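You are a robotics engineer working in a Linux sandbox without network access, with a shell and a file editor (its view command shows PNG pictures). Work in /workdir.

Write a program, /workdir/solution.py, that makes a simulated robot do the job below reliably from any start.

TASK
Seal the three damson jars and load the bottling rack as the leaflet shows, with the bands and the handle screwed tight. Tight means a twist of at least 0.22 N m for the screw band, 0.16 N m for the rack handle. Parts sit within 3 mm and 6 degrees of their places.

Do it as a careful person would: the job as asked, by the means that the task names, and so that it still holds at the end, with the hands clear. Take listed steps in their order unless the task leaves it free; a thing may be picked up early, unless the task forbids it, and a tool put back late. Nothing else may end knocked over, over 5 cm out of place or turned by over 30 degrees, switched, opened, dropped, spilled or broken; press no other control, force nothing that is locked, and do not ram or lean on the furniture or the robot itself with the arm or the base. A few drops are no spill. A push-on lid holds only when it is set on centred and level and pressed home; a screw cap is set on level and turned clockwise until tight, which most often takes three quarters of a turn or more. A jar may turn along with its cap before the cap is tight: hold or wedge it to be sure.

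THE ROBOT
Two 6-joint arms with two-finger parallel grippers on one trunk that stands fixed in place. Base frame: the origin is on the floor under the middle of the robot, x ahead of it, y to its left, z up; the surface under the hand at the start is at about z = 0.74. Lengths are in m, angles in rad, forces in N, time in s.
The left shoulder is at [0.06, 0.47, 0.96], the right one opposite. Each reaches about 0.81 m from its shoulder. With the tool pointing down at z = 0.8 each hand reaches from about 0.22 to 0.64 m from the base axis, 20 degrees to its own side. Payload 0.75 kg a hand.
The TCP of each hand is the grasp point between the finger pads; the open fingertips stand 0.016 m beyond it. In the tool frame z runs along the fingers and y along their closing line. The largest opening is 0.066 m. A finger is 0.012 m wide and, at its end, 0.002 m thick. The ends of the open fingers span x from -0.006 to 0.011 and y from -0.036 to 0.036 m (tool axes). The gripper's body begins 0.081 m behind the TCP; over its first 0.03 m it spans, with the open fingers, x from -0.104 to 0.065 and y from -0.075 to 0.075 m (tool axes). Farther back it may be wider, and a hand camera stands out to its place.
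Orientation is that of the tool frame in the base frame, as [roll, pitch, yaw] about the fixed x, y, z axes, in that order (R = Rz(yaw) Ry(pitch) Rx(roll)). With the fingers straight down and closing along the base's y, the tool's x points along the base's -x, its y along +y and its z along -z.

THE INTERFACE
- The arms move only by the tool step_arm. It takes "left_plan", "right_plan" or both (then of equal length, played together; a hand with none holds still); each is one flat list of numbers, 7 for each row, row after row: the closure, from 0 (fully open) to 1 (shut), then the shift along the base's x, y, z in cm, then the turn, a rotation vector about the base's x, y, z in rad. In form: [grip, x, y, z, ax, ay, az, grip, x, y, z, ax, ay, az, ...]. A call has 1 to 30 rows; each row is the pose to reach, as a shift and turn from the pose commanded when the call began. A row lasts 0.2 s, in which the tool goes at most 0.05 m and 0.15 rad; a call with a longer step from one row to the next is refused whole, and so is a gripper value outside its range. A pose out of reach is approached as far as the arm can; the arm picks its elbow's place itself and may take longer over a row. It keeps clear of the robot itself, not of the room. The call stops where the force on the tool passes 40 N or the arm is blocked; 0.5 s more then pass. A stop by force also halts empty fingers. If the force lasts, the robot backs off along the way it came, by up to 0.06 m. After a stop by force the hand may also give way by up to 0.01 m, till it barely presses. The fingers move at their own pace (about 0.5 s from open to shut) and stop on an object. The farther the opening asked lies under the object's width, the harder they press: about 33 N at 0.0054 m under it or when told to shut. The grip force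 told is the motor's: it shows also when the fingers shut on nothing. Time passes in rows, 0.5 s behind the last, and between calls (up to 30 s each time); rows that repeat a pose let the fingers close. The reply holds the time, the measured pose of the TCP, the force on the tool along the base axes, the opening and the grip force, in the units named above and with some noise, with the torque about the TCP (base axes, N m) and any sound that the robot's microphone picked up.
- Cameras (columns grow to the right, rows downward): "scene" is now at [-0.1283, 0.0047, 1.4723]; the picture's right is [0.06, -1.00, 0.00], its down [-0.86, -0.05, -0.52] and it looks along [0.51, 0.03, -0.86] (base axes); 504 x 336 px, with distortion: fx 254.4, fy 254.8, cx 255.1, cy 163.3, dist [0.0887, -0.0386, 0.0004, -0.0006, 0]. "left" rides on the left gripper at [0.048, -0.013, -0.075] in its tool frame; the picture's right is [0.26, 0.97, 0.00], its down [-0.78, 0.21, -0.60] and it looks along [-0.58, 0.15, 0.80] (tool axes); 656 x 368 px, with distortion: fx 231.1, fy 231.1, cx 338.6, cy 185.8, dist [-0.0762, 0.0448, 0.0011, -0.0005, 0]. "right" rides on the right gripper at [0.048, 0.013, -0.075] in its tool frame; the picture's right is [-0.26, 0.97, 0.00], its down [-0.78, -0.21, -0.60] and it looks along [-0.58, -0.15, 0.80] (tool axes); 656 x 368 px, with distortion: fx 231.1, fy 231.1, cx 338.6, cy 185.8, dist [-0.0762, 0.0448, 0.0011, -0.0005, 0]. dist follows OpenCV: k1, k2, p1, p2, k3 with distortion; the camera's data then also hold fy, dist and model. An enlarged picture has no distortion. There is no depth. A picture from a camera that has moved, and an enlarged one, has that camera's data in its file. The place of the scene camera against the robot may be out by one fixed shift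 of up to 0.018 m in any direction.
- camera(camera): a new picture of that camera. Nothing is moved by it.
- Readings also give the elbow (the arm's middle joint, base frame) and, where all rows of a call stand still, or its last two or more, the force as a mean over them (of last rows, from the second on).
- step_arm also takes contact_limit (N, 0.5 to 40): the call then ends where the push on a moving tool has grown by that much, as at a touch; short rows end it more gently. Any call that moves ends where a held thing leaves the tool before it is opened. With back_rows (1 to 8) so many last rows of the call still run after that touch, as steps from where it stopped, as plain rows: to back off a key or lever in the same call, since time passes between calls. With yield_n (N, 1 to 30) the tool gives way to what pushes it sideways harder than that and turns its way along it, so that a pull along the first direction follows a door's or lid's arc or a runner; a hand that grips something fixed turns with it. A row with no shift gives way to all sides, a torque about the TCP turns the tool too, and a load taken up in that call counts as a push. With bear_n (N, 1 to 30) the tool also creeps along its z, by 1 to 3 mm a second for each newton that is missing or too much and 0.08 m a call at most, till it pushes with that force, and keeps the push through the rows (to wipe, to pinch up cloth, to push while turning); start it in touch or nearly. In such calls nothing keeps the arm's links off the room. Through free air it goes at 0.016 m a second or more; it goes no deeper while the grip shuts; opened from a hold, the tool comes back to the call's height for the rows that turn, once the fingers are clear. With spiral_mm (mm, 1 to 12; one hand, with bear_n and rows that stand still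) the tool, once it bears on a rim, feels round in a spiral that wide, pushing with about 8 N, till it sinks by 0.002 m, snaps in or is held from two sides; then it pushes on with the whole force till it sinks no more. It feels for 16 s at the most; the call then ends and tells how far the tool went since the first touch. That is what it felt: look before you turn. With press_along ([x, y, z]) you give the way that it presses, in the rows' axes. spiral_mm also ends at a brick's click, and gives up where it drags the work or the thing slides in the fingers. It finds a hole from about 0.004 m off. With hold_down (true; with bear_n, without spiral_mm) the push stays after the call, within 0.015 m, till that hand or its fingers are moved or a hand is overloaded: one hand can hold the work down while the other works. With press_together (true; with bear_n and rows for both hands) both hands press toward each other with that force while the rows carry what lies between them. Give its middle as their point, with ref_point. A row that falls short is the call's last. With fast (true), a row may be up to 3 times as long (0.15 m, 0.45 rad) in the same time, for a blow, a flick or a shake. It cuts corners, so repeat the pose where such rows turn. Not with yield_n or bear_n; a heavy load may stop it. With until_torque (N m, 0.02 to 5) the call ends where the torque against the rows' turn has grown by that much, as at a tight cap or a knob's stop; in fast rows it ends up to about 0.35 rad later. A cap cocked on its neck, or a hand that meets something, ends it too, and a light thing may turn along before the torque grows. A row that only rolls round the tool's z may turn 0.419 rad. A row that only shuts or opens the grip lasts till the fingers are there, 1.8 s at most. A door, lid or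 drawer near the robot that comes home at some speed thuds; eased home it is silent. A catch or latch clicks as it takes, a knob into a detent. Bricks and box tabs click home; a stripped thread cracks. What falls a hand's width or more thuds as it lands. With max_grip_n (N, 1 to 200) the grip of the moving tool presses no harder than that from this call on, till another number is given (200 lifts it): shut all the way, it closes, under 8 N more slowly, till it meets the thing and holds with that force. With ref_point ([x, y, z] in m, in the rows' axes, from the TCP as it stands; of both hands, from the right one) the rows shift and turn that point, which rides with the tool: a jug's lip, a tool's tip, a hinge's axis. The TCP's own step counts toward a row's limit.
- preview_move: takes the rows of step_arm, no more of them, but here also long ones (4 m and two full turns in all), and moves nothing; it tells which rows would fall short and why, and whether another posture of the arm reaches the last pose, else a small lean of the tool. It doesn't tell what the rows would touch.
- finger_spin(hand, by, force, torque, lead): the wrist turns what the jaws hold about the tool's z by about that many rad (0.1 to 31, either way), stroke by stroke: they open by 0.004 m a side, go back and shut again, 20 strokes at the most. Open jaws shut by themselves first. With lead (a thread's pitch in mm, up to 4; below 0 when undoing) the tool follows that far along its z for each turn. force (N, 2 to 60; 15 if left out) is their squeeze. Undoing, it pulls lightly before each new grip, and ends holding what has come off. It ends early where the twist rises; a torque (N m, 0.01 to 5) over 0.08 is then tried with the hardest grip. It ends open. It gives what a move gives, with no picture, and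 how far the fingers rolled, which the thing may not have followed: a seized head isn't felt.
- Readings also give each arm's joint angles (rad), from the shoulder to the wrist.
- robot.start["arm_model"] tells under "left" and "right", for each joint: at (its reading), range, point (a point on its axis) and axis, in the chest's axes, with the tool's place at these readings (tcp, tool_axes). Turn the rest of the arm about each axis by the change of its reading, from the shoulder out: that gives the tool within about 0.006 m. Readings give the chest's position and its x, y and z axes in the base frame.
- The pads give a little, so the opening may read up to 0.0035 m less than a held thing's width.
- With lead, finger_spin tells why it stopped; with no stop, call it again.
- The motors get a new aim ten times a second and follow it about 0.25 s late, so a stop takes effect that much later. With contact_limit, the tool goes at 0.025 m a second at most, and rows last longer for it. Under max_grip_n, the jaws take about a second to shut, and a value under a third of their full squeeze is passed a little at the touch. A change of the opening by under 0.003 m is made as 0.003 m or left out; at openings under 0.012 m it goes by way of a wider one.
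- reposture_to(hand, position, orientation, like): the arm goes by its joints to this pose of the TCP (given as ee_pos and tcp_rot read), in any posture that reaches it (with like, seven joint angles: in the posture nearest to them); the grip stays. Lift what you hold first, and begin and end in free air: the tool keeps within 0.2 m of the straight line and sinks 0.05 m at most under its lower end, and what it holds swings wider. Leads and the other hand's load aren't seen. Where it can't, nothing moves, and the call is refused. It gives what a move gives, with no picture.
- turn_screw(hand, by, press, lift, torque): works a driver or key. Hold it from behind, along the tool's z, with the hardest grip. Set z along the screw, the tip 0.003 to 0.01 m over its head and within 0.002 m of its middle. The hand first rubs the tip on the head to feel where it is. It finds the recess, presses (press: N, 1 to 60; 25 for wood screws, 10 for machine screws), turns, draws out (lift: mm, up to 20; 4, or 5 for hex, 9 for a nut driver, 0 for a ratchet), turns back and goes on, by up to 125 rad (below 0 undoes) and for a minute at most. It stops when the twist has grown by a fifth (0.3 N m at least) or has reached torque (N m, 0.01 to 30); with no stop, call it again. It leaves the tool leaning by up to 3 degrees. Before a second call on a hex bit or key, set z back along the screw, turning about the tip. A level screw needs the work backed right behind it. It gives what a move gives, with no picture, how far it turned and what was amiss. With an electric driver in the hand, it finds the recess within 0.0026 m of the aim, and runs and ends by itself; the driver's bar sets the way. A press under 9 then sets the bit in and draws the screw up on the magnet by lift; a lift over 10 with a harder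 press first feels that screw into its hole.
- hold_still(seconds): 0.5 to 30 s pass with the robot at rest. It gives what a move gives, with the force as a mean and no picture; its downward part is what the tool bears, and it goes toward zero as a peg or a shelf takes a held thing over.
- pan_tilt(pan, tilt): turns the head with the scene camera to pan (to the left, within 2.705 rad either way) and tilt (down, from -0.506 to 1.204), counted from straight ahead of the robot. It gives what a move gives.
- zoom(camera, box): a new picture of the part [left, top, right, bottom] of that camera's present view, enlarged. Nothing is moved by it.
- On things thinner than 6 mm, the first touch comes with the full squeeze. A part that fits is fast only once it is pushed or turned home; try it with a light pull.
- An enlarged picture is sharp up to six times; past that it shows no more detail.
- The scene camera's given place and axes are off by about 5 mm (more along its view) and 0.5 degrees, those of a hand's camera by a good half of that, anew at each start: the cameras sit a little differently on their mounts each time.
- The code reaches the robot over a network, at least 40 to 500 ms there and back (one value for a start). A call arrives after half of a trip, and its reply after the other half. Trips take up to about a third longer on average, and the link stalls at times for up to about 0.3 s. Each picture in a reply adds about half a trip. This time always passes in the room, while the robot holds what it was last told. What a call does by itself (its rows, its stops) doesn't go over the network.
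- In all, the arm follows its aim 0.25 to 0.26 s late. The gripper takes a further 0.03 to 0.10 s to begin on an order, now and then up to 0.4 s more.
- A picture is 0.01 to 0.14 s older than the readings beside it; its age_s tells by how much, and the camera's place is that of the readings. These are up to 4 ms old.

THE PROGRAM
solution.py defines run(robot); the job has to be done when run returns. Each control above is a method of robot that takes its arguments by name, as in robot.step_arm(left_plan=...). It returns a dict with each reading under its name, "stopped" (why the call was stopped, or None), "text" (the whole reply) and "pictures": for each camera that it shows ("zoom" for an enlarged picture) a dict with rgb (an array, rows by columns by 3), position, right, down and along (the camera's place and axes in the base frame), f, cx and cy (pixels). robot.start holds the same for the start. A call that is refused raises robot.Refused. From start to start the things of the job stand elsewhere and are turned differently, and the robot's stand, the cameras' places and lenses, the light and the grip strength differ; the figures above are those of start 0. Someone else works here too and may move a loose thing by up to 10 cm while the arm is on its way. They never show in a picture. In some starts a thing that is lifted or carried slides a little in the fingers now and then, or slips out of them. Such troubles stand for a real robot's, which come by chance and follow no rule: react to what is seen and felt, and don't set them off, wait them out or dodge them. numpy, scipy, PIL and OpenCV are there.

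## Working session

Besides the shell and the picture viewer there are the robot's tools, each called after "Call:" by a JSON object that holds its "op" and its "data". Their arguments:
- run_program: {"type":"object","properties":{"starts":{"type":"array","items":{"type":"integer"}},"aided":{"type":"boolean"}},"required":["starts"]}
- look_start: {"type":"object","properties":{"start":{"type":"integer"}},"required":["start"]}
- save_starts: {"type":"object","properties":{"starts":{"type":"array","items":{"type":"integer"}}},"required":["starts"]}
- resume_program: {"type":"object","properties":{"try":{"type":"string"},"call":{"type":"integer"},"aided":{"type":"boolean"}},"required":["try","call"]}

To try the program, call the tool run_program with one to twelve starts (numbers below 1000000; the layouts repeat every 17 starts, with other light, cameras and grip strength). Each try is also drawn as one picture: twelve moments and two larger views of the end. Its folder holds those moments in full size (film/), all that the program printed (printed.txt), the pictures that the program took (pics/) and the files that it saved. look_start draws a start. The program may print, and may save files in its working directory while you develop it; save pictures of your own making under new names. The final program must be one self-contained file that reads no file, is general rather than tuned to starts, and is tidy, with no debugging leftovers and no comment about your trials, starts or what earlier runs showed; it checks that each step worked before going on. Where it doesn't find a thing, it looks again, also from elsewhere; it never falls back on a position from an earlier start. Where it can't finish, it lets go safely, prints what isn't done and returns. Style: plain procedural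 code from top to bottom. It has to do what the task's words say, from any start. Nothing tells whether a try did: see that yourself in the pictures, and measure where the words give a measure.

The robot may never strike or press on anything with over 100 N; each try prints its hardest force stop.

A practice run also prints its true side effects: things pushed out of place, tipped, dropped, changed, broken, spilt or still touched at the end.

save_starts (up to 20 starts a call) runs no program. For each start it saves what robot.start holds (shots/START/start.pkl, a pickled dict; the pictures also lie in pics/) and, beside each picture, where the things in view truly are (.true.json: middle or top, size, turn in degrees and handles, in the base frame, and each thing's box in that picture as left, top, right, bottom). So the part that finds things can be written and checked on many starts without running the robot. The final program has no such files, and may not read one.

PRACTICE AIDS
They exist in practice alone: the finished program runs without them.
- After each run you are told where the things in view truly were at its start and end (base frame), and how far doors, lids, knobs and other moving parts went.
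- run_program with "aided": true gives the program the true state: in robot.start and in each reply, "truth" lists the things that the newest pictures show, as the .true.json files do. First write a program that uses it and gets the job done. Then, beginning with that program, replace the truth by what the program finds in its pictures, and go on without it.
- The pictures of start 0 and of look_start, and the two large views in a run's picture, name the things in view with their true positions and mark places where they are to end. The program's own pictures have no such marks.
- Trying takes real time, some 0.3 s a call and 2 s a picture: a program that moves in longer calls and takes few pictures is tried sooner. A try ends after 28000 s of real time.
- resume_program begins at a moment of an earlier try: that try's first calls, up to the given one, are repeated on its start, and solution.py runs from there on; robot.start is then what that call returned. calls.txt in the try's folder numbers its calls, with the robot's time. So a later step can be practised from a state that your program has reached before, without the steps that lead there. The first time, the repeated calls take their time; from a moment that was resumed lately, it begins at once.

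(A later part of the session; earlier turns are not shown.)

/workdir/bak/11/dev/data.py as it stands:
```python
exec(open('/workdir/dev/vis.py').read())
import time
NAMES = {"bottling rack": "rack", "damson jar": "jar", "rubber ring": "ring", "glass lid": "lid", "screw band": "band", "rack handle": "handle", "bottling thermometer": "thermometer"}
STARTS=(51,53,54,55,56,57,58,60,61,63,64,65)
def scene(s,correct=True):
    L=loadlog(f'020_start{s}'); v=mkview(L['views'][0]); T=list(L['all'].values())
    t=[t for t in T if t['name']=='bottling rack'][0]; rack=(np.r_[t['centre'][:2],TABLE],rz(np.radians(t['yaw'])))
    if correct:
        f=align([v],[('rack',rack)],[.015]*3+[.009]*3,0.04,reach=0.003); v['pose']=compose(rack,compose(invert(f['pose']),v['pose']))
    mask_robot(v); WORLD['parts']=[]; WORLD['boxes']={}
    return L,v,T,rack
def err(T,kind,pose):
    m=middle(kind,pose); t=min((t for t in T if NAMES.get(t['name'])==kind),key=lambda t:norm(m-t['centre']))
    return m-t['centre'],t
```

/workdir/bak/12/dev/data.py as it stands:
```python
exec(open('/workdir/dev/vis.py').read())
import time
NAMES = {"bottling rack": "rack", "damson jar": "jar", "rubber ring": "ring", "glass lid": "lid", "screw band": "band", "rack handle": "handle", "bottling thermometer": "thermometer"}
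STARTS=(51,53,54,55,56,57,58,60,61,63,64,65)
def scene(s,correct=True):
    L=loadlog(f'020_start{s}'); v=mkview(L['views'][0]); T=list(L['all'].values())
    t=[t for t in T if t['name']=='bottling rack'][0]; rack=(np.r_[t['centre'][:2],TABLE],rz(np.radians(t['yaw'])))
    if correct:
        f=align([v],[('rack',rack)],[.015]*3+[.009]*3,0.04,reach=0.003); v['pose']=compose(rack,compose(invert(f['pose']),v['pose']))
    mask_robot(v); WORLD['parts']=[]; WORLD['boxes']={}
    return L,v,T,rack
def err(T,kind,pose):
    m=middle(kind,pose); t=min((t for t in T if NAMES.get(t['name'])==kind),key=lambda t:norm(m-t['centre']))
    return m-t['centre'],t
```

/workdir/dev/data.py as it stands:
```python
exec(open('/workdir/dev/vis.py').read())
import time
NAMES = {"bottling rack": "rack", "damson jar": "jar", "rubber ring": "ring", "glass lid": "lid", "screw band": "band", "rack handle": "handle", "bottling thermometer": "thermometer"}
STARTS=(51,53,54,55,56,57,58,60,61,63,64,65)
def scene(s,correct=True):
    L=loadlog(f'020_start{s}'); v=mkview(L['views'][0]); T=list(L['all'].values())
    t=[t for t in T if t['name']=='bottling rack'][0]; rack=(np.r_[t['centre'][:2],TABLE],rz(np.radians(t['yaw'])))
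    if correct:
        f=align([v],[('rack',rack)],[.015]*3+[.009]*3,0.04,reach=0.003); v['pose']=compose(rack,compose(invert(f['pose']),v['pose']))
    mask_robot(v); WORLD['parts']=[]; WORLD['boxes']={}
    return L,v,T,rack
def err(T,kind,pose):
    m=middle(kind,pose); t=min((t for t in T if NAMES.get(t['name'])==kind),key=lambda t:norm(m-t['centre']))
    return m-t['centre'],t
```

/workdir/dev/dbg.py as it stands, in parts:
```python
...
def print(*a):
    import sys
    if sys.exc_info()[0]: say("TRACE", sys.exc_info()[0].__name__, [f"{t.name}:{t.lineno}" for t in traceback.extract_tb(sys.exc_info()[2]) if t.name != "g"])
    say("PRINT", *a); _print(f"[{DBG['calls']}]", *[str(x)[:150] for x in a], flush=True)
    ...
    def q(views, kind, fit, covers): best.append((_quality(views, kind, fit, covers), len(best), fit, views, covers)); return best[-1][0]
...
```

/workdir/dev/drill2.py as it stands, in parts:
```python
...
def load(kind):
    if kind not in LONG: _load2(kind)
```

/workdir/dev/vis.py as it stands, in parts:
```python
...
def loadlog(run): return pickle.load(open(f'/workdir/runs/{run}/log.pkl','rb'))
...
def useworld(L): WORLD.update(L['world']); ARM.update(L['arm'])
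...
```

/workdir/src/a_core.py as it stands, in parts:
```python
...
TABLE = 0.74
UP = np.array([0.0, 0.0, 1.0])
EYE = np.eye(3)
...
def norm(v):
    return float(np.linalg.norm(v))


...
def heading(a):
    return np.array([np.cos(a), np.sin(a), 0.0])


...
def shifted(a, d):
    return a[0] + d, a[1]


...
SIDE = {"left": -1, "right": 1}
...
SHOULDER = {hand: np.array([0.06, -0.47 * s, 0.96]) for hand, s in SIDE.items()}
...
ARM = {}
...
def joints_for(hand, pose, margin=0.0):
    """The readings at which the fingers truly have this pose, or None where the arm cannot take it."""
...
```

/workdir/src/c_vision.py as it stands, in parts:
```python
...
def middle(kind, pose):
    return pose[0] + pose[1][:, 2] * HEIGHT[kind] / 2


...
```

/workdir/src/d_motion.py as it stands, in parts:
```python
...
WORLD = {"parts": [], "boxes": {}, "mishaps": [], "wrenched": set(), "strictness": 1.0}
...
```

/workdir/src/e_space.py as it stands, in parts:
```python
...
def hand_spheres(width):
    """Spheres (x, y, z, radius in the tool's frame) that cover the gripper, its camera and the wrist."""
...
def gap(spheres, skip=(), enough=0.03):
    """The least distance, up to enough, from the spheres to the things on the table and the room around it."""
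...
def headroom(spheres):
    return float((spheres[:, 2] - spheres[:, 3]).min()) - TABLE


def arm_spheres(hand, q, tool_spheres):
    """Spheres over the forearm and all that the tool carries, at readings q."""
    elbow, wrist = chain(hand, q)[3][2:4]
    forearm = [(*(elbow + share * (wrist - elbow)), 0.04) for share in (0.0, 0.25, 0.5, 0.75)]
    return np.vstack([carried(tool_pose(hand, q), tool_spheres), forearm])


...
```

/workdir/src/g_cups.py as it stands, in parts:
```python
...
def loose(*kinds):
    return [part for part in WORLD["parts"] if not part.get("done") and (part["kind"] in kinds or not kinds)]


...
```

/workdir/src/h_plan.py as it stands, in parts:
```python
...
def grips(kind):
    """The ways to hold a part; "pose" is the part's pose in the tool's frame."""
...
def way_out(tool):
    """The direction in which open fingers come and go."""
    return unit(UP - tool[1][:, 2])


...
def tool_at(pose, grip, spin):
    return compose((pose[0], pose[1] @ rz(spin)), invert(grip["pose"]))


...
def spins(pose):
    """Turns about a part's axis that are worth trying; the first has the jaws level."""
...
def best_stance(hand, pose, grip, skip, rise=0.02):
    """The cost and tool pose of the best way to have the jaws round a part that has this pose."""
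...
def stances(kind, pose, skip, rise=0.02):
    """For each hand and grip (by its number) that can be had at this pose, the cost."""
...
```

```bash
cd /workdir && cat src/e_space.py src/d_motion.py
```

```text
# ---------------------------------------------------------------- free space

PAD = 0.0023  # the middle of the fingertips lies this far along the tool's x
TIP = 0.016
DECK = (np.array([-0.1, 0.0, 0.7]), EYE), np.array([0.272, 0.8, 0.135])
WALL = (np.array([0.4, -0.82, 1.0]), EYE), np.array([1.0, 0.2, 1.0])
PARK = np.array([0.0, -0.28, 1.85, 0.0, 1.57, 0.0])


def finger_section(back, width, side):
    """The corners of a finger's cross-section this far (mm) behind its tip, in the tool's frame."""
    return [(x / 1e3, side * (width / 2 + y / 1e3), TIP - back / 1e3)
            for x in (-2.6 - 0.385 * back, 7.1 + 0.25 * back) for y in (0.1 * back, min(1.7 + 0.5 * back, 27))]


def hand_spheres(width):
    """Spheres (x, y, z, radius in the tool's frame) that cover the gripper, its camera and the wrist."""
    spheres = []
    for side in (-1, 1):
        for back in (0, 4, 9, 15, 22, 30, 39, 49, 60, 72):
            a, b, c, d = np.array(finger_section(back, width, side))
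            spheres += [(*p, 0.0) for p in (a, b, c, d, (a + c) / 2, (b + d) / 2)]
    body = [(0, y, -85, 23) for y in (-56, -28, 0, 28, 56)] + [(52, y, -82, 17) for y in (-14, 14)]
    body += [(30, 0, -95, 22), (-50, 0, -110, 29), (-80, 0, -112, 31)] + [(0, 0, z, 38) for z in (-120, -160, -200)]
    return np.vstack([spheres, np.array(body) / 1e3])


def part_spheres(kind):
    """Points over a part's outside, as spheres of no size in its own frame."""
    rims = [r * heading(a) + z * UP for _, _, _, r, z0, z1, _ in SHAPE[kind]
            for z in np.linspace(z0, z1, int((z1 - z0) / 0.015) + 2)
            for a in np.linspace(0, 2 * np.pi, 12 if r > 0.01 else 4, endpoint=False)]
    return np.column_stack([rims, np.zeros(len(rims))])


def carried(pose, spheres):
    return np.column_stack([pose[0] + spheres[:, :3] @ pose[1].T, spheres[:, 3]])


def gap_to_part(spheres, kind, pose):
    """The least distance from the spheres to a part; below zero they are in it."""
    P = (spheres[:, :3] - pose[0]) @ pose[1]
    x, y, r_in, r_out, z0, z1 = np.array([t[:6] for t in SHAPE[kind]]).T[:, :, None]
    r = np.hypot(P[:, 0] - x, P[:, 1] - y)
    dr, dz = np.maximum(r - r_out, np.where(r_in > 0.01, r_in - r, -1)), np.maximum(z0 - P[:, 2], P[:, 2] - z1)
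    outside = np.hypot(np.maximum(dr, 0), np.maximum(dz, 0))
    return float((outside + np.minimum(np.maximum(dr, dz), 0) - spheres[:, 3]).min())


def gap_to_box(spheres, pose, half):
    d = np.abs((spheres[:, :3] - pose[0]) @ pose[1]) - half
    return float((np.linalg.norm(np.maximum(d, 0), axis=1) + np.minimum(d.max(1), 0) - spheres[:, 3]).min())


def gap_to_boxes(spheres, *names):
    return min([1.0] + [gap_to_box(spheres, *box) for name in names for box in WORLD["boxes"].get(name, ())])


def gap(spheres, skip=(), enough=0.03):
    """The least distance, up to enough, from the spheres to the things on the table and the room around it."""
    low, high = spheres[:, :3].min(0) - 0.04 - enough, spheres[:, :3].max(0) + 0.04 + enough
    gaps = [enough, gap_to_box(spheres, *DECK) - 0.01, gap_to_box(spheres, *WALL), gap_to_boxes(spheres, *WORLD["boxes"])]
    for part in WORLD["parts"]:
        p = part["pose"][0]
        if not part.get("hand") and not any(part is other for other in skip):
            if (p > low - SIZE[part["kind"]]).all() and (p < high + SIZE[part["kind"]]).all():
                gaps.append(gap_to_part(spheres, part["kind"], part["pose"]))
    return min(gaps)


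def headroom(spheres):
    return float((spheres[:, 2] - spheres[:, 3]).min()) - TABLE


def arm_spheres(hand, q, tool_spheres):
    """Spheres over the forearm and all that the tool carries, at readings q."""
    elbow, wrist = chain(hand, q)[3][2:4]
    forearm = [(*(elbow + share * (wrist - elbow)), 0.04) for share in (0.0, 0.25, 0.5, 0.75)]
    return np.vstack([carried(tool_pose(hand, q), tool_spheres), forearm])


def tool_spheres(hand):
    """The gripper as it is, with the part it holds."""
    spheres, part = hand_spheres(ARM[hand]["width"]), ARM[hand]["held"]
    return spheres if part is None else np.vstack([spheres, carried(part["grip"], part_spheres(part["kind"]))])


def raised(hand, q, height):
    """Joint angles that lift the tool straight up, or where that is out of reach, by the shoulder."""
    pose = tool_pose(hand, q)
    higher = joints_for(hand, shifted(pose, height * UP))
    if higher is not None and np.abs(higher - q).max() < 0.8:
        return higher
    return q - np.array([0, height / max(0.25, norm((pose[0] - SHOULDER[hand])[:2])), 0, 0, 0, 0])


def upright(hand, q):
    """Joint angles like q at which a jar in the hand is upright."""
    part = ARM[hand]["held"]
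    if part is None or part["kind"] != "jar":
        return q
    p, R = tool_pose(hand, q)
    level = joints_for(hand, (p, swing(R @ part["grip"][1][:, 2], UP) @ R))
    return level if level is not None and np.abs(level - q).max() < 1.0 else q


def joint_path(hand, stations):
    """Steps of a row's length from one set of joint angles to the next."""
    path = []
    for a, b in zip(stations, stations[1:]):
        n = int(max(norm(forward(hand, b)[0] - forward(hand, a)[0]) / 0.03, np.abs(b - a).max() / 0.12)) + 1
        path += [upright(hand, a + (b - a) * (i + 1) / n) for i in range(n)]
    return path


def climb(hand, q, level):
    """Joint angles from q straight up, step by step, till the tool is at this level over the table."""
    way = [q]
    while tool_pose(hand, way[-1])[0][2] < TABLE + level and len(way) < 16:
        way.append(raised(hand, way[-1], 0.025))
    return way


def travel(hand, goal):
    """Take the arm to joint angles goal, over whatever stands in the way."""
    if ARM[hand]["lost"]:
        recover_command(hand)
    start, spheres, best = ARM[hand]["q"], tool_spheres(hand), (-np.inf, None)

    def room(q):
        around = arm_spheres(hand, q, spheres)
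        return min(gap(around), headroom(around))

    ends = [(tool_pose(hand, q)[0], min(room(q), 0.02) - 0.002) for q in (start, goal)]
    for level in (0.0, 0.06, 0.1, 0.14, 0.18, 0.22, 0.26, 0.3, 0.34):
        up, down = climb(hand, start, level), climb(hand, goal, level)[::-1]
        path = joint_path(hand, up + up[1:][-1:] + down[:-1][:1] + down)
        rooms = np.array([room(q) for q in path])
        needs = [min([0.02] + [need + 0.3 * norm((tool_pose(hand, q)[0] - p)[:2]) for p, need in ends]) for q in path]
        spare = (rooms - needs).min()
        if spare > best[0] and rooms.min() > min(ends[0][1], ends[1][1], 0.006) - 0.003:
            best = spare, path
        if spare >= 0:
            break
    if best[1] is None:
        raise RuntimeError(f"no free way for the {hand} arm")
    drive(hand, best[1])


def park(hand):
    goal = upright(hand, PARK)
    if np.abs(ARM[hand]["q"] - goal).max() > 0.1:
        travel(hand, goal)


# ---------------------------------------------------------------- moving the arms

WORLD = {"parts": [], "boxes": {}, "mishaps": [], "wrenched": set(), "strictness": 1.0}
# The joints are springs with friction: N m per rad, and the sag and half dead band in rad (per m of gravity lever).
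STIFFNESS = np.array([43.0, 265.0, 227.0, 10.6, 37.1, 10.4])
SAG = np.array([0.0, 0.076, 0.04, 0.45, 0.45, 0.0])
DEAD_BAND = np.array([0.002, 0.008, 0.0065, 0.003, 0.0045, 0.003])
BAND_PER_SAG = np.array([0.0, 0.53, 0.4, 0.0, 0.0, 0.0])
SHOULDER_LAG = 0.075  # further behind its command than this, the shoulder has no torque left to lift the arm
EASY_LOAD, HARD_LOAD = 0.032, 0.035  # the shoulder's sag at which it lifts with ease, and at which it may not lift at all
JOINT_SCATTER = np.array([0.0013, 0.0018, 0.0027, 0.0025, 0.0025, 0.0022])
FAR_OFF = np.array([0.025] * 3 + [0.12] * 3)  # m and rad by which a free tool never misses its goal
NO_PUSH = np.zeros(6)


def read_pose(reply, hand):
    return np.array(reply[hand + "_ee_pos"]), Rotation.from_euler("xyz", reply[hand + "_tcp_rot"]).as_matrix()


def take_readings(reply):
    """Note the jaws' openings and the joint angles; these come in coarse steps, so the tool's pose refines them."""
    for hand, arm in ARM.items():
        if hand + "_ee_pos" in reply:
            rough, weights = np.delete(reply[hand + "_joint angles"], 2), np.array([6, 6, 6, 0.6, 0.6, 0.6])
            (p, R), (p0, R0) = read_pose(reply, hand), forward(hand, rough)
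            J, miss = weights[:, None] * jacobian(hand, rough), weights * np.r_[p - p0, turn_of(R @ R0.T)]
            arm["q"] = rough + np.linalg.solve(J.T @ J + np.eye(6), J.T @ miss)
            arm["width"] = reply[hand + "_gripper_width"]


def order(name, **arguments):
    try:
        reply = getattr(WORLD["robot"], name)(**arguments)
    except WORLD["robot"].Refused as refusal:
        raise RuntimeError(f"{name} was refused: {refusal}") from None
    take_readings(reply)
    return reply


def press(force):
    """The push (force and torque) of a tool that presses down with this force."""
    return np.r_[-force * UP, 0, 0, 0]


def jacobian(hand, q, point=(0.0, 0.0, 0.0)):
    """How a point of the tool shifts, and the tool turns, with each joint."""
    p, R, axes, points = chain(hand, q)
    return np.vstack([np.cross(axes, p + R @ point - points).T, axes.T])


def aim_for(hand, q, way, push=NO_PUSH):
    """The command that leaves the readings at q, each joint coming its way (1, -1, 0), while the tool exerts push."""
    arm = ARM[hand]
    sag = SAG * gravity_levers(q) - jacobian(hand, q).T @ (push + np.r_[0, 0, arm["weight"], 0, 0, 0]) / STIFFNESS
    return q - sag - arm["sag"] + way * (DEAD_BAND + BAND_PER_SAG * np.abs(sag) + arm["band"])


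def shoulder_load(hand, q, weight):
    """How far (rad) the shoulder sags under the arm and a weight (N) in the hand."""
    return SAG[1] * gravity_levers(q)[1] + weight * norm((forward(hand, q)[0] - SHOULDER[hand])[:2]) / STIFFNESS[1]


def send(hand, aims, **options):
    """Command joint angles one after the other, a row each; steps too long for a row are divided."""
    arm, poses, last = ARM[hand], [], ARM[hand]["aim"]
    for aim in aims:
        a, b = forward(hand, last), forward(hand, aim)
        n = int(max(norm(b[0] - a[0]) / 0.042, norm(turn_of(b[1] @ a[1].T)) / 0.135)) + 1
        poses += [last + (aim - last) * (i + 1) / n for i in range(n)]
        last = aim
    while poses:
        start, plan = forward(hand, arm["aim"]), []
        for aim in poses[:30]:
            p, R = forward(hand, aim)
            plan += [arm["closure"], *(100 * (p - start[0])), *turn_of(R @ start[1].T)]
        reply = order("step_arm", **{hand + "_plan": [float(x) for x in plan]}, **options)
        arm["aim"], poses = poses[:30][-1], poses[30:]
        trouble = reply["stopped"] or any("out of reach" in key for key in reply)
        if trouble:
            arm["aim"], arm["lost"] = aim_for(hand, arm["q"], 0), True
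            raise RuntimeError(f"the {hand} arm was stopped: {reply['stopped'] or 'out of reach'}")
    return reply


def recover_command(hand):
    """After a stop the arm's command is not known; give it an absolute one where it stands."""
    arm = ARM[hand]
    aim = aim_for(hand, np.clip(arm["q"], JOINT_MIN, JOINT_MAX), 0)
    p, R = forward(hand, aim)
    order("reposture_to", hand=hand, position=p.tolist(), orientation=Rotation.from_matrix(R).as_euler("xyz").tolist(),
          like=np.insert(aim, 2, 0.0).tolist())
    arm["aim"], arm["lost"] = aim, False


def drive(hand, path, push=NO_PUSH, free=True, **options):
    """Lead the readings through the joint angles of path. In free air, the miss teaches the arm's sag and friction."""
    arm = ARM[hand]
    at, way, run, aims = arm["q"].copy(), np.zeros(6), np.zeros(6), []
    for q in path:
        step = np.where(np.abs(q - at) > 0.0005, q - at, 0)
        run = np.where(step * run < 0, 0, run) + step
        way = np.sign(run)
        if not aims:
            aims.append(aim_for(hand, at, 0.8 * way, push))
        spare = SHOULDER_LAG - (at - aim_for(hand, at, -1, push))[1]
        rows = int(max(0.0, -step[1]) / max(0.006, 1.4 * spare)) + 1
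        aims += [aim_for(hand, at + step * (i + 1) / rows, way, push) for i in range(rows)]
        at = at + step
    reply = send(hand, aims + [aims[-1], aim_for(hand, at, 0, push)], **options)
    if free and (np.abs(jacobian(hand, at) @ (arm["q"] - at)) > FAR_OFF).any():
        arm["lost"] = True
        raise RuntimeError(f"the {hand} arm has not got where it was sent")
    if free:
        miss = np.clip(arm["q"] - at, -0.01, 0.01) * (np.abs(run) > 0.004)
        arm["sag"] = np.clip(arm["sag"] + 0.2 * miss, -0.015, 0.015)
        arm["band"] = np.clip(arm["band"] - 0.1 * way * miss, -0.5 * DEAD_BAND, DEAD_BAND)
    return reply


def reachable(hand, pose):
    """Joint angles for a pose; where that is just out of reach, the tool leans a little, its wrist towards the shoulder."""
    hinge = unit(cross(pose[1][:, 2], pose[0] - SHOULDER[hand]))
    for lean in (0.0, 0.012, 0.025, 0.04, 0.06, 0.09):
        q = joints_for(hand, (pose[0], turn(lean * hinge) @ pose[1]), -OVERRUN)
        if q is not None:
            return q
    raise RuntimeError(f"the {hand} arm cannot reach there")


def between(a, b, share):
    """The pose this share of the way from a to b."""
    return a[0] + share * (b[0] - a[0]), turn(share * turn_of(b[1] @ a[1].T)) @ a[1]


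def line_to(hand, pose, step):
    """Joint angles along the straight way from the fingers' present pose."""
    start = tool_pose(hand)
    n = int(max(norm(pose[0] - start[0]) / step, norm(turn_of(pose[1] @ start[1].T)) / 0.1)) + 1
    path = [joints_for(hand, between(start, pose, (i + 1) / n)) for i in range(n - 1)]
    return [q for q in path if q is not None] + [reachable(hand, pose)]


def glide(hand, pose, step=0.012, **options):
    return drive(hand, line_to(hand, pose, step), **options)


def settle(hand, pose, point, slack, tries=6, up=UP):
    """Bring a point of the tool to within slack (m along x, y and up, and rad) of its place in pose.

    Every joint that moves adds its own scatter, so each try moves those that give it the best chance.
    """
    goal, scale = pose[0] + pose[1] @ point, np.diag(1 / np.r_[slack, slack[3], 3 * slack[3]])
    scale[:2, 2] = -up[:2] / slack[:2]
    for attempt in range(tries + 1):
        q, now = ARM[hand]["q"], tool_pose(hand)
        miss = scale @ np.r_[goal - now[0] - now[1] @ point, turn_of(pose[1] @ now[1].T)]
        if norm(miss) < 1 + 0.7 * attempt / tries or attempt == tries:
            return norm(miss)
        J, choices = scale @ jacobian(hand, q, point), []
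        for pick in range(1, 64):
            used = np.array([pick >> j & 1 for j in range(6)], bool)
            step = np.zeros(6)
            step[used] = np.linalg.solve(J[:, used].T @ J[:, used] + 100 * np.eye(used.sum()), J[:, used].T @ miss)
            rest, spread = miss - J @ step, (J * used * JOINT_SCATTER ** 2) @ J.T + 0.3 * np.eye(6)
            choices.append((rest @ np.linalg.solve(spread, rest) + np.linalg.slogdet(spread)[1], step))
        drive(hand, [q + min(choices, key=lambda choice: choice[0])[1]])


def set_jaws(hand, width, force=200):
    """Open the jaws to a width, or with width 0 shut them with no more than this force; gives the opening."""
    ARM[hand]["closure"] = float(np.clip(1 - width / MAX_OPENING, 0, 1))
    send(hand, [ARM[hand]["aim"]] * (3 if width else 5), max_grip_n=force)
    return ARM[hand]["width"]


def start_arms(robot):
    WORLD["robot"] = robot
    for hand in SIDE:
        lens = read_view(robot.start["pictures"][hand])
        mount = compose(invert(read_pose(robot.start, hand)), lens["pose"])
        ARM[hand] = {"lens": lens, "mount": mount, "fingers": invert(mount), "errors": np.zeros(24), "closure": 0.0,
                     "sag": np.zeros(6), "band": np.zeros(6), "weight": 0.0, "lost": True, "held": None}
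    take_readings(robot.start)
    for hand in SIDE:
        recover_command(hand)
```

```bash
cd /workdir && cat src/j_steps.py
```

```text
# ---------------------------------------------------------------- putting parts in their places

# How far (m) a part may be off its seat's middle and still go in.
PLAY = {"jar": 0.002, "lid": 0.001, "band": 0.0012, "handle": 0.0006, "thermometer": 0.0015}
# How far (m) it is aimed towards the shoulder, from where the way down is widest.
INWARD = {"lid": 0.0005, "band": 0.00075, "handle": 0.0004}
# Where it is tried, one after the other, in units of that play.
TRIES = [np.zeros(3)] * 2 + [r * heading(a) for r, n in ((1.1, 4), (2.0, 8)) for a in np.arange(n) * 2 * np.pi / n]
JIGGLES = [np.zeros(3)] + [0.0025 * heading(a) for a in np.arange(7) * 4 * np.pi / 7]


def foot_of(place):
    """Points round a place in the rack, whose picture shows enough of the rack to locate it."""
    p, R = WORLD["rack"]["pose"]
    return p + R @ PLACES[place] + lattice([-40, 40], [-40, 40], [0, 26])


def see_seat(view, kind, place):
    """Locate the rack and then, more exactly, the part that one of this kind goes on; tells whether it is found."""
    base, by_rack = base_of(kind, place), see_rack(view)
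    if base is WORLD["rack"]:
        return by_rack
    if by_rack:
        return refit(view, base, 0.003, [0.0015, 0.0015, 0.0006] + [0.004] * 3, 0.0007) or kind in FLAT
    return refit(view, base, 0.008, [0.004, 0.004, 0.001] + [0.004] * 3, 0.0007)


def look_over(hand, place, tool, rises, close=False):
    """Hold the part over its seat, by one of the rises, and see both; gives the tool pose that seats it."""
    part = ARM[hand]["held"]
    kind, base = part["kind"], base_of(part["kind"], place)
    rim, foot = seat_of(kind, place)[0] + DEPTH[kind] * UP, foot_of(place)
    for look in ((rises, base, rim, 0.018 if close else 0.05), (rises + 0.04, WORLD["rack"], foot.mean(0), 0.1)):
        look_from(hand, tool, *look)
        view = check_grip(hand, np.vstack([foot, rim + lattice([-35, 35], [-35, 35], 0)]))
        if see_seat(view, kind, place):
            break
    else:
        raise RuntimeError(f"the {base['kind']} is not where it was")
    if close:
        rim = seat_of(kind, place)[0] + DEPTH[kind] * UP
        ends = np.array([rim, part["pose"][0]])[:, None] + lattice([-18, 18], [-18, 18], [-14, 10])
        view = hand_view(hand, ends.reshape(-1, 3))
        refit(view, base, 0.0, [0.001, 0.001, 0.0002, 0.0005, 0.0005, 0.002], 0.0005)
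        see_foot(view)
    tool = tool_for(hand, seat_of(kind, place), tool, [part] + stack(place))
    if tool is None:
        raise RuntimeError(f"the {kind} cannot be put in as it lies in the fingers")
    return tool


def lower(hand, tool, seat):
    """Lower the held part into its seat; tells whether it has got down.

    It passes the rim by the shoulder alone, whose scatter does not take it off its way. A band that is over the lid may
    still catch on the ring, and is jiggled past it.
    """
    arm, kind = ARM[hand], ARM[hand]["held"]["kind"]
    foot, rim, slack = arm["held"]["grip"][0], DEPTH[kind], [PLAY[kind] / 3, PLAY[kind] / 3, 0.002, 0.02]
    tool = shifted(tool, INWARD.get(kind, 0.0) * unit((SHOULDER[hand] - tool[0]) * [1, 1, 0]))
    travel(hand, reachable(hand, shifted(tool, (rim + 0.009) * UP)))
    way = jacobian(hand, arm["q"], foot)[:3, 1]
    settle(hand, shifted(tool, rim * UP + 0.005 * way / way[2]), foot, slack, 24, way / way[2])
    passed = rim - (0.005 if kind == "band" else 0.002)
    over, stalls = height_over(hand, seat) - passed, 0
    while over > 0 and stalls < 2:
        depth = min(over + 0.002, 0.0045 if stalls else 0.009)
        drive(hand, [arm["q"] - np.eye(6)[1] * share * depth / way[2] for share in (0.4, 0.7, 1)], free=False)
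        before, over = over, height_over(hand, seat) - passed
        stalls += before - over < 0.7 * depth
    for offset in [] if over > 0 else JIGGLES if kind == "band" else JIGGLES[:1]:
        glide(hand, shifted(tool, offset - 0.002 * UP), 0.004, free=False)
        if height_over(hand, seat) < (0.012 if kind == "jar" else 0.003):
            return True
    return False


def in_place(part, place):
    """Whether a part is level and down in its seat, where the seat itself centres it; beside it, it is farther off."""
    off, beside = part["pose"][0] - seat_of(part["kind"], place)[0], 0.012 if part["kind"] in LONG else 0.007
    return norm(off[:2]) < beside and off[2] < 0.0035 and angle(part["pose"][1][:, 2], UP) < 0.09


def hold_over_lip(hand, tool, place):
    """A ring is let go just over its jar's lip, since the finger inside it cannot follow it down."""
    lip = base_of("ring", place)["pose"][0][2] + HEIGHT["jar"]
    tool = shifted(tool, (lip + 0.0007 - TABLE - headroom(carried(tool, tool_spheres(hand)))) * UP)
    glide(hand, shifted(tool, 0.006 * UP))
    settle(hand, tool, ARM[hand]["held"]["grip"][0], [0.0003, 0.0003, 0.0015, 0.02], 12)


def see_leaning(view, band, place):
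    """Find a band that leans far over to one side of its seat; tells whether it is found."""
    seat, shifts = seat_of("band", place), lattice(*3 * [np.linspace(-8, 8, 9)])
    poses = [moved(seat, seat[0] - 0.07 * UP, np.r_[0.006 * UP, 0.38 * heading(a)]) for a in np.arange(24) * np.pi / 12]
    matches = [best_shift([view], "band", pose, shifts, 0.002, covers_of(band)) for pose in poses]
    band["pose"] = max(matches, key=lambda match: match[0])[1]
    return refit(view, band, 0.004, [0.003] * 3 + [0.08] * 3, 0.001, 0.15)


def sits(hand, part, place):
    """Look whether a part that was let go sits level and centred in its place."""
    kind = part["kind"]
    part["pose"] = seat = seat_of(kind, place)
    top = seat[0] + HEIGHT[kind] * UP
    if in_sight(hand, ARM[hand]["q"], kind, seat, top) < 0.75:
        look_from(hand, tool_pose(hand), (0.0, 0.025), part, top)
    view = hand_view(hand, np.vstack([surroundings(kind, seat, 0.015), foot_of(place)]))
    see_rack(view)
    part["pose"], sway = seat_of(kind, place), 0.005 if kind == "jar" else 0.08
    seen = refit(view, part, 0.003 if kind == "jar" else 0.007, [0.003] * 3 + [sway] * 3, 0.001, 0.3 * (kind in FLAT))
    if not (seen or kind == "band" and see_leaning(view, part, place)):
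        raise RuntimeError(f"the {kind} is not seen in its place")
    return in_place(part, place)


def centre_ring(ring, place):
    """Push a ring that hangs on its jar's lip to the middle, between the jaws, so that it drops; gives the hand."""
    jar, off = base_of("ring", place), unit((ring["pose"][0] - seat_of("ring", place)[0]) * [1, 1, 0])
    choices, spheres = [], hand_spheres(MAX_OPENING)
    for hand, grip, spin in itertools.product(SIDE, grips("jar"), spins(jar["pose"])):
        grip = dict(grip, pose=shifted(grip["pose"], -0.009 * grip["pose"][1][:, 2]))
        tool = tool_at(jar["pose"], grip, spin)
        cost = stance_cost(hand, tool, spheres, [ring] + stack(place)) + abs(grip["lean"]) - 8 * abs(tool[1][:, 1] @ off)
        choices.append((cost, hand, grip, tool))
    cost, hand, grip, tool = min(choices, key=lambda choice: choice[0])
    if cost == np.inf:
        raise RuntimeError("the ring cannot be centred")
    park(OTHER[hand])
    set_jaws(hand, MAX_OPENING)
    travel(hand, reachable(hand, shifted(tool, 0.035 * way_out(tool))))
    before = jar["pose"][0]
    see_rack(hand_view(hand, foot_of(place)))
    if close_in(hand, shifted(tool, jar["pose"][0] - before), grip["pad"]) < 5:
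        set_jaws(hand, 0.05, 10)
    let_go(hand, MAX_OPENING)
    return hand


def straighten(band, place):
    """Take a jar that has stuck leaning in its cup by its band, raise it off the rim and stand it up; gives the hand."""
    seat, skip, choices = seat_of("band", place), [band] + stack(place), []
    for hand, grip, spin in itertools.product(SIDE, grips("band"), spins(band["pose"])):
        tool = tool_at(band["pose"], grip, spin)
        cost = sum(stance_cost(hand, pose, hand_spheres(MAX_OPENING), skip) for pose in (tool, facing(seat, grip, tool)))
        choices.append((cost + 2 * abs(grip["lean"]) + mishaps("band", hand, grip), hand, grip, tool))
    cost, hand, grip, tool = min(choices, key=lambda choice: choice[0])
    if cost == np.inf:
        raise RuntimeError("the leaning jar cannot be taken")
    tool = grasp(hand, band, grip, tool, 200)
    upright, lean = facing(seat, grip, tool), band["pose"][1][:, 2] * [1, 1, 0]
    for pose, offset in ((tool, 0.012 * UP), (upright, 0.008 * UP + 0.006 * lean), (upright, -0.005 * UP)):
        glide(hand, shifted(pose, offset), 0.003, push=press(-WEIGHT["jar"]), free=False)
    let_go(hand, grip["opening"])
    WORLD["mishaps"].pop()
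    return hand


def accept(hand, part, place):
    """Note a part as done if it sits in its place, or can be made to."""
    mend = centre_ring if part["kind"] == "ring" else straighten if (part["kind"], place) in WORLD["wrenched"] else None
    for attempt in range(5 if mend else 1):
        hand = mend(part, place) if attempt else hand
        if sits(hand, part, place):
            part.update(place=place, done=True)
            return True
    return False


def put_in(hand, place):
    """Put the held part in its place, let go and check it."""
    part = ARM[hand]["held"]
    kind = part["kind"]
    tool = stance(hand, seat_of(kind, place), part["hold"], [part] + stack(place), DEPTH[kind] + 0.015)
    if BASE[kind] == "rack":
        tool = look_over(hand, place, tool, np.array([0.11, 0.13]) - SEAT[kind])
    for offset in TRIES:
        rises = DEPTH[kind] + np.array([0.01, 0.02] if kind in LONG else [0.018, 0.035, 0.055])
        tool = look_over(hand, place, tool, rises, kind in LONG)
        if kind == "ring":
            hold_over_lip(hand, tool, place)
            break
        if lower(hand, shifted(tool, PLAY[kind] * offset), seat_of(kind, place)):
            if kind == "jar" or check_grip(hand, needed=False) and in_place(part, place):
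                break
        glide(hand, shifted(tool, (DEPTH[kind] + 0.008) * UP), 0.004, free=False)
    else:
        raise RuntimeError(f"the {kind} does not go into its place")
    let_go(hand, part["hold"]["opening"])
    if not accept(hand, part, place):
        raise RuntimeError(f"the {kind} does not sit right")


def shows(view, kind, place):
    """Whether the head's view has this kind's colour, if it has one, in a place; a lid shows by hiding its ring."""
    if kind == "lid":
        return not shows(view, "ring", place)
    others = [other for other in others_than(*stack(place)) if other[0] == kind]
    inside = silhouette(view, [(kind, seat_of(kind, place))]) & ~view["mask"] & ~silhouette(view, others)
    return kind not in colours(view) or colours(view)[kind][inside].sum() > 0.12 * inside.sum()


def adopt(view, kind):
    """Have a close look at the places that are thought to be empty, but may hold a missing part of this kind."""
    for place in open_places(kind):
        if missing(kind) and shows(view, kind, place):
            part = {"kind": kind, "pose": seat_of(kind, place)}
            WORLD["parts"].append(part)
            top = part["pose"][0] + HEIGHT[kind] * UP
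            choices = [(hand, q) for hand in SIDE for q in viewpoints(hand, top, 0.17, 0.115)]
            hand, q = min(choices, key=lambda choice: posture_cost(choice[1]))
            park(OTHER[hand])
            travel(hand, q)
            try:
                accept(hand, part, place)
            except RuntimeError:
                forget(part)
                back_off()


# ---------------------------------------------------------------- screwing tight

# The twist (N m) to stop at, the least that will do, and over how many steps its mean is taken. The readings are noisy
# and hold the wrist's friction, hence the margins over the twists that are asked for.
TIGHT = {"band": (0.42, 0.42, 1), "handle": (0.34, 0.25, 3)}
RUNNING_GRIP = {"band": 200, "handle": 14}  # N
SINKING = {"band": 0.02, "handle": 0.003}  # m: where the fingers sink farther in a stroke, they slip on a part that is home
BAND_THREAD = 14.0  # rad: more than a band is turned before it meets the lid, while its jar turns along now and then
WRENCH_STEP = {"band": 0.04, "handle": 0.02}


def twist(reply, hand, axis):
    """The torque that the part puts up against a clockwise turn."""
    return float(np.dot(reply[hand + "_wrist_torque"], axis))


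def strokes(part):
    """For each hand and grip that can turn a seated part, the tool poses of its longest stroke; the best first."""
    kind, skip, pose = part["kind"], stack(part["place"]), (part["pose"][0], EYE)
    for bend, least in ((STEADY_BEND, 7), (0.0, 4)):
        found = [(hand, grip, best_stroke(hand, pose, grip, skip, bend)) for hand in SIDE for grip in grips(kind)
                 if 0 <= grip["lean"] < 0.8 and grip["cost"] < 1]
        found = [stroke for stroke in found if len(stroke[2]) >= least]
        if found:
            return sorted(found, key=lambda one: -len(one[2]) * (1 - one[1]["lean"]) * 0.6 ** mishaps(kind, *one[:2]))
    raise RuntimeError(f"the {kind} cannot be turned")


def run_down(part, most):
    """Turn a part on by one stroke, of most rad at the most; gives how far, and whether it has met resistance."""
    hand, grip, tools = strokes(part)[0]
    tool = grasp(hand, part, grip, tools[0], RUNNING_GRIP[part["kind"]])
    centre, turned, heights, resists = part["pose"][0], 0.0, [], False
    for steps in np.array_split(np.arange(1, len(tools)), (len(tools) + 2) // 4):
        level = shifted(tool, (tool_pose(hand)[0] - tool[0]) * UP)
        path = [joints_for(hand, moved(level, centre, np.r_[0, 0, 0, -step * STROKE_STEP * UP])) for step in steps]
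        if turned > most or resists or any(q is None for q in path):
            break
        reply, turned = drive(hand, path, press(4), free=False), steps[-1] * STROKE_STEP
        heights.append(tool_pose(hand)[0][2])
        resists = twist(reply, hand, UP) > 0.12 + 0.3 * grip["lean"] or heights[0] - heights[-1] > SINKING[part["kind"]]
    let_go(hand, grip["opening"])
    WORLD["mishaps"].pop()
    return turned, resists


def wrenched(part, tool, side, step, wedged=True):
    """The tool's pose and the part's axis after so many steps of tightening.

    A jar would turn along with its band, so it is tilted towards one of the jaws (side) till it wedges in its cup.
    """
    pivot = np.r_[part["pose"][0][:2], TABLE + 0.015]
    tilt = np.radians(min(10.5 + 0.3 * step, 15)) if wedged and part["kind"] == "band" else 0.0
    hinge = side * unit(cross(UP, rz(-0.3) @ tool[1][:, 1]))
    pose = moved(tool, pivot, np.r_[0, 0, 0, -step * WRENCH_STEP[part["kind"]] * UP])
    return moved(pose, pivot, np.r_[0.03 * np.sin(min(tilt, 0.12)) * UP, tilt * hinge]), turn(tilt * hinge) @ UP


def wrench_stance(part):
    """The hand, grip, tool pose and side with most room for tightening; a jar is best tilted towards the rack's middle."""
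    inward, skip, choices = (WORLD["rack"]["pose"][0] - part["pose"][0]) * [1, 1, 0], stack(part["place"]), []
    for hand, grip, tools in strokes(part)[:4]:
        spheres = hand_spheres(grip["width"])
        for tool, side in itertools.product(tools[1:-1], (1, -1)):
            costs = [stance_cost(hand, wrenched(part, tool, side, step)[0], spheres, skip, rise=0.005) for step in (0, 8, 16, 24)]
            toward = side * rz(-0.3) @ tool[1][:, 1] @ inward / norm(CUPS[0])
            cost = np.minimum(costs, [np.inf, 24, 12, 6]).mean()
            choices.append((cost + 2 * grip["lean"] - toward + mishaps(part["kind"], hand, grip), hand, grip, tool, side))
    cost, *best = min(choices, key=lambda choice: choice[0])
    if cost == np.inf:
        raise RuntimeError(f"the {part['kind']} cannot be tightened")
    return best


def tighten(part):
    """Turn a part on in small steps till its twist is reached; gives the hand, and whether it was.

    Where the hand is carried farther over than it was sent, the jar is coming out of its wedge, and the try ends.
    """
    hand, grip, tool, side = wrench_stance(part)
    (enough, least, count), twists, most = TIGHT[part["kind"]], [], 0.0
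    tool = grasp(hand, part, grip, tool, 200)
    if part["kind"] == "band":
        WORLD["wrenched"].add(("band", part["place"]))
    for step in range(36):
        pose, axis = wrenched(part, tool, side, step)
        q = joints_for(hand, pose)
        if most > enough or q is None or gap(arm_spheres(hand, q, tool_spheres(hand)), stack(part["place"])) < 0:
            break
        twists.append(twist(glide(hand, pose, 0.004, push=press(8), free=False), hand, axis))
        if (tool_pose(hand)[0] - pose[0]) @ unit(axis * [1, 1, 0]) > 0.0035:
            break
        most = max(most, sum(twists[1:][-count:]) / count)
    q = joints_for(hand, wrenched(part, tool, side, max(0, len(twists) - 2), False)[0])
    glide(hand, tool if q is None else tool_pose(hand, q), 0.004, free=False)
    let_go(hand, grip["opening"])
    WORLD["mishaps"].pop()
    part["twist"] = most
    return hand, most > least


def screw(part):
    """Screw a band or the handle down and tight, and see that it is level and has gone down its thread."""
    kind, place = part["kind"], part["place"]
    left = BAND_THREAD if kind == "band" else 40.0
    for _ in range(16):
        turned, resists = run_down(part, left)
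        left -= turned
        if resists or left < 0.2:
            (hand, tight), left = tighten(part), max(left, 2.5)
            if not accept(hand, part, place):
                raise RuntimeError(f"the {kind} sits askew")
            if tight and (kind == "handle" or part["pose"][0][2] < seat_of(kind, place)[0][2] - 0.002):
                part["tight"] = True
                return
    raise RuntimeError(f"the {kind} does not get tight")
```

```bash
cd /workdir && cat > tmp/r1.py <<'EOF'
exec(open('/workdir/dev/vis.py').read())
L=loadlog('044_start14'); print(L.keys() if isinstance(L,dict) else type(L))
useworld(L)
for p in WORLD['parts']: print(p['kind'],p['pose'][0]*1e3,p['pose'][1][:,2],p.get('done'))
for n,bs in WORLD['boxes'].items():
    for (p,R),h in bs: print(n,p*1e3,h*1e3)
print(WORLD['table']*1e3)
b=loose('band')
for part in b:
    print('band',part['pose'][0]*1e3,[norm((part['pose'][0]-SHOULDER[h])[:2]) for h in SIDE], stances('band',part['pose'],[part]))
    for hand in SIDE:
        for g in grips('band'):
            res=[]
            for spin in spins(part['pose']):
                tool=tool_at(part['pose'],g,spin); q=joints_for(hand,tool,0.02)
                if q is None: continue
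                around=arm_spheres(hand,q,hand_spheres(g['opening'])); solid=around[around[:,3]>0]
                res.append((int(np.degrees(spin)),round(q[2],2),round(1e3*gap(around,[part],.015),1),round(1e3*headroom(solid),1),round(1e3*headroom(around),1),joints_for(hand,shifted(tool,0.035*way_out(tool)),0.02) is not None,joints_for(hand,shifted(tool,0.02*UP),0.02) is not None))
            if res: print(hand,round(np.degrees(g['lean'])),res)
EOF
python3 tmp/r1.py; tail -5 runs/044_start14/printed.txt; ls runs/044_start14 runs/044_start14/film
```

```text
dict_keys(['log', 'views', 'arm', 'world', 'extra', 'all'])
rack [455.35  41.33 740.  ] [0. 0. 1.] True
jar [430.24 -19.7  744.  ] [0. 0. 1.] True
jar [415.06  93.6  744.  ] [0. 0. 1.] True
jar [520.77  50.1  744.  ] [0. 0. 1.] True
handle [ 348.71 -124.8   755.25] [ 0.01 -1.    0.03] None
band [415.06  93.6  819.8 ] [0. 0. 1.] True
lid [415.06  93.6  830.8 ] [0. 0. 1.] True
lid [520.77  50.1  830.8 ] [0. 0. 1.] True
lid [430.24 -19.7  830.8 ] [0. 0. 1.] True
ring [430.24 -19.7  828.  ] [0. 0. 1.] True
ring [415.06  93.6  828.  ] [0. 0. 1.] True
ring [520.77  50.1  828.  ] [0. 0. 1.] True
thermometer [ 525.29 -185.35  840.68] [ 0.  0. -1.] None
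band [654.14  10.84 741.18] [0.02 0.03 1.  ] None
band [430.24 -19.7  819.8 ] [0. 0. 1.] True
ring rest [ 452. -272.  745.] [125.  30.   5.]
ring rest [ 452. -272.  749.] [125.  12.   9.]
peg block [ 578. -196.  750.] [80. 30. 10.]
peg block [ 578. -246.  775.] [11. 11. 35.]
peg block [ 578. -151.  756.] [ 5.  5. 16.]
leaflet [784.84 166.   870.09] [  7. 212. 150.]
leaflet [840. 166. 795.] [ 70. 212.  55.]
[[ 839.98  174.27]
 [ 490.68  534.29]
 [ 384.67  430.77]
 [ 300.95  313.51]
 [ 310.66 -293.54]
 [ 329.96 -320.75]
 [ 452.37 -356.4 ]
 [ 569.7  -366.95]
 [ 840.    166.  ]]
band [654.14  10.84 741.18] [0.7508867957311552, 0.7643401069437898] {}
[952] Trying again: the band cannot be reached.
[968] Trying again: the band cannot be reached.
[984] Trying again: the band cannot be reached.
[1000] Giving up: the band cannot be reached. Not done: band, handle, thermometer.
[1000] done jjjBlllrrrB t None real 1779 cpu 208 pictures 142
runs/044_start14:
calls.txt
debug.txt
film
film.png
log.pkl
pics
printed.txt
snap_1000.pkl
snap_101.pkl
snap_125.pkl
snap_154.pkl
snap_178.pkl
snap_207.pkl
snap_227.pkl
snap_257.pkl
snap_277.pkl
snap_303.pkl
snap_322.pkl
snap_344.pkl
snap_372.pkl
snap_398.pkl
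snap_423.pkl
snap_441.pkl
snap_460.pkl
snap_480.pkl
snap_496.pkl
snap_536.pkl
snap_586.pkl
snap_605.pkl
snap_620.pkl
snap_636.pkl
snap_653.pkl
snap_669.pkl
snap_686.pkl
snap_703.pkl
snap_729.pkl
snap_753.pkl
snap_778.pkl
snap_802.pkl
snap_819.pkl
snap_839.pkl
snap_858.pkl
snap_885.pkl
snap_904.pkl
snap_920.pkl
snap_936.pkl
snap_952.pkl
snap_968.pkl
snap_984.pkl
snap_end.pkl
solution.py

runs/044_start14/film:
00_0s.png
01_56s.png
02_120s.png
03_251s.png
04_392s.png
05_605s.png
06_867s.png
07_1036s.png
08_1276s.png
09_1655s.png
10_1687s.png
11_1708s.png
```

```bash
cd /workdir && cat > tmp/r2.py <<'EOF'
exec(open('/workdir/dev/data.py').read())
import glob,json
W={}
for i in (0,1): W.update(pickle.load(open(f'tmp/worlds{i}.pkl','rb')))
# distances of parts
far={}
for l,b in sorted(W.items()):
    a,w=pickle.loads(b)
    for p in w['parts']:
        far.setdefault(p['kind'],[]).append(min(norm((middle(p['kind'],p['pose'])-SHOULDER[h])[:2]) for h in SIDE))
for k,v in far.items(): print(k,len(v),np.round(sorted(v)[::-1][:10],3))
for l in sorted(W)[:6]:
    a,w=pickle.loads(W[l]); ARM.update(a); WORLD.clear(); WORLD.update(w,mishaps=[],parts=[],boxes={})
    out=f'L{l}'
    for kind in ('jar','ring','lid','band','handle'):
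        for hand in SIDE:
            d=0.68
            while d<0.85:
                pose=(np.r_[(SHOULDER[hand]+d*heading(SIDE[hand]*0.6))[:2],TABLE],EYE)
                if not any(best_stance(hand,pose,g,[])[1] is not None for g in grips(kind) if g['lean']>0.5): break
                d+=0.004
            out+=f' {kind}{hand[0]} {d-0.004:.3f}'
    print(out)
EOF
python3 tmp/r2.py; grep -n "^SHAPE" -A22 src/c_vision.py | cut -c1-170
```

```text
rack 12 [0.59 0.59 0.58 0.55 0.54 0.54 0.52 0.52 0.48 0.48]
jar 36 [0.73 0.64 0.63 0.62 0.59 0.59 0.58 0.57 0.56 0.51]
handle 12 [0.69 0.66 0.63 0.56 0.51 0.49 0.42 0.41 0.4  0.36]
band 36 [0.71 0.71 0.69 0.64 0.63 0.62 0.62 0.59 0.55 0.53]
lid 36 [0.69 0.68 0.67 0.65 0.64 0.62 0.6  0.59 0.59 0.52]
ring 36 [0.57 0.56 0.55 0.53 0.53 0.52 0.51 0.51 0.51 0.5 ]
thermometer 12 [0.66 0.65 0.63 0.59 0.57 0.55 0.49 0.42 0.4  0.4 ]
L0 jarl 0.776 jarr 0.776 ringl 0.720 ringr 0.720 lidl 0.720 lidr 0.720 bandl 0.720 bandr 0.720 handlel 0.764 handler 0.764
L2 jarl 0.776 jarr 0.776 ringl 0.720 ringr 0.720 lidl 0.720 lidr 0.720 bandl 0.720 bandr 0.720 handlel 0.764 handler 0.764
L3 jarl 0.776 jarr 0.776 ringl 0.720 ringr 0.720 lidl 0.720 lidr 0.720 bandl 0.720 bandr 0.720 handlel 0.764 handler 0.764
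L4 jarl 0.776 jarr 0.776 ringl 0.720 ringr 0.720 lidl 0.720 lidr 0.720 bandl 0.720 bandr 0.720 handlel 0.764 handler 0.764
L5 jarl 0.776 jarr 0.776 ringl 0.720 ringr 0.720 lidl 0.720 lidr 0.720 bandl 0.720 bandr 0.720 handlel 0.764 handler 0.764
L6 jarl 0.776 jarr 0.776 ringl 0.720 ringr 0.720 lidl 0.720 lidr 0.720 bandl 0.720 bandr 0.720 handlel 0.764 handler 0.764
12:SHAPE = {
13-    "rack": [tube(104.6, 0, 4, "t"), tube(13.8, 4, 20, "tw"), tube(3, 20, 34.2, "tw")]
14-    + [tube(34.45, 4, 26, "tTw", 31.5, 1e3 * c[0], 1e3 * c[1]) for c in CUPS],
15-    "jar": [tube(30, 0, 64, "bwg"), tube(26, 64, 84, "g"), tube(20.2, 84, 92, "g"), tube(27.3, 3, 63, "w"),
16-            tube(23, 63, 81, "")],
17-    "ring": [tube(26, 0, 2.4, "tbTBw", 21)],
18-    "lid": [tube(26, 0, 9.2)],
19-    "band": [tube(29.6, 0, 3.6, "bB", 28), tube(29.35, 3.6, 22.9, "tw", 28), tube(28.4, 21.6, 23.7, "TB", 20)],
20-    "handle": [tube(14, 0, 4, "tbBw", 3.3), tube(8, 4, 95.4, "w"), tube(16.95, 95.4, 134.7, "tbTw", 4.1)],
21-    "thermometer": [tube(0.3, 0, 2, "b"), tube(1.3, 2, 4, ""), tube(2.9, 4, 85.4, "w"), tube(20.8, 85.4, 98)],
22-}
23-# Between the fingers, a band's wall mirrors them and loses its colour; there it is known by all of its edges instead.
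24:SHAPE["held band"] = SHAPE["band"][:2] + [tube(28.4, 21.6, 23.7, "tTB", 20)]
25-# Arcs that show on a jar's glass top: radius, height, from and to which angle off the viewer, darker inside (1) or out.
26-JAR_ARCS = [(20.0, 84.3, 0, 50, -1), (23.2, 80.7, 0, 150, 1), (26.7, 78.0, 0, 90, 1), (26.4, 80.4, 0, 30, -1),
27-            (25.9, 83.9, 30, 180, 1), (20.0, 91.9, 70, 180, 1), (20.6, 84.0, 135, 180, 1), (29.3, 65.3, 60, 115, 1)]
28-HEIGHT = {kind: max(t[5] for t in tubes) for kind, tubes in SHAPE.items()}
29-RADIUS = {kind: max(t[3] for t in tubes) for kind, tubes in SHAPE.items()}
30-SIZE = {kind: np.hypot(HEIGHT[kind], RADIUS[kind]) for kind in SHAPE}
31-# Parts that stand out by their colour are found by their outline in this mix of the log red, green and blue.
32-TINT = {"ring": np.array([1.0, -1.0, 0.0]), "band": np.array([0.4, 0.6, -1.0]), "jar": np.array([-0.5, -0.4, -0.3])}
33-
34-
35-def middle(kind, pose):
36-    return pose[0] + pose[1][:, 2] * HEIGHT[kind] / 2
37-
38-
39-def opaque(kind):
40-    return [t for t in SHAPE[kind] if "g" not in t[6]]
41-
42-
43-def hidden(eye, points, tubes, slack=0.0003):
44-    """Which of the points lie behind one of the tubes, seen from eye (all in the tubes' frame)."""
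45-    ray, out = points - eye, np.zeros(len(points), bool)
46-    a = ray[:, 0] ** 2 + ray[:, 1] ** 2 + 1e-18
```

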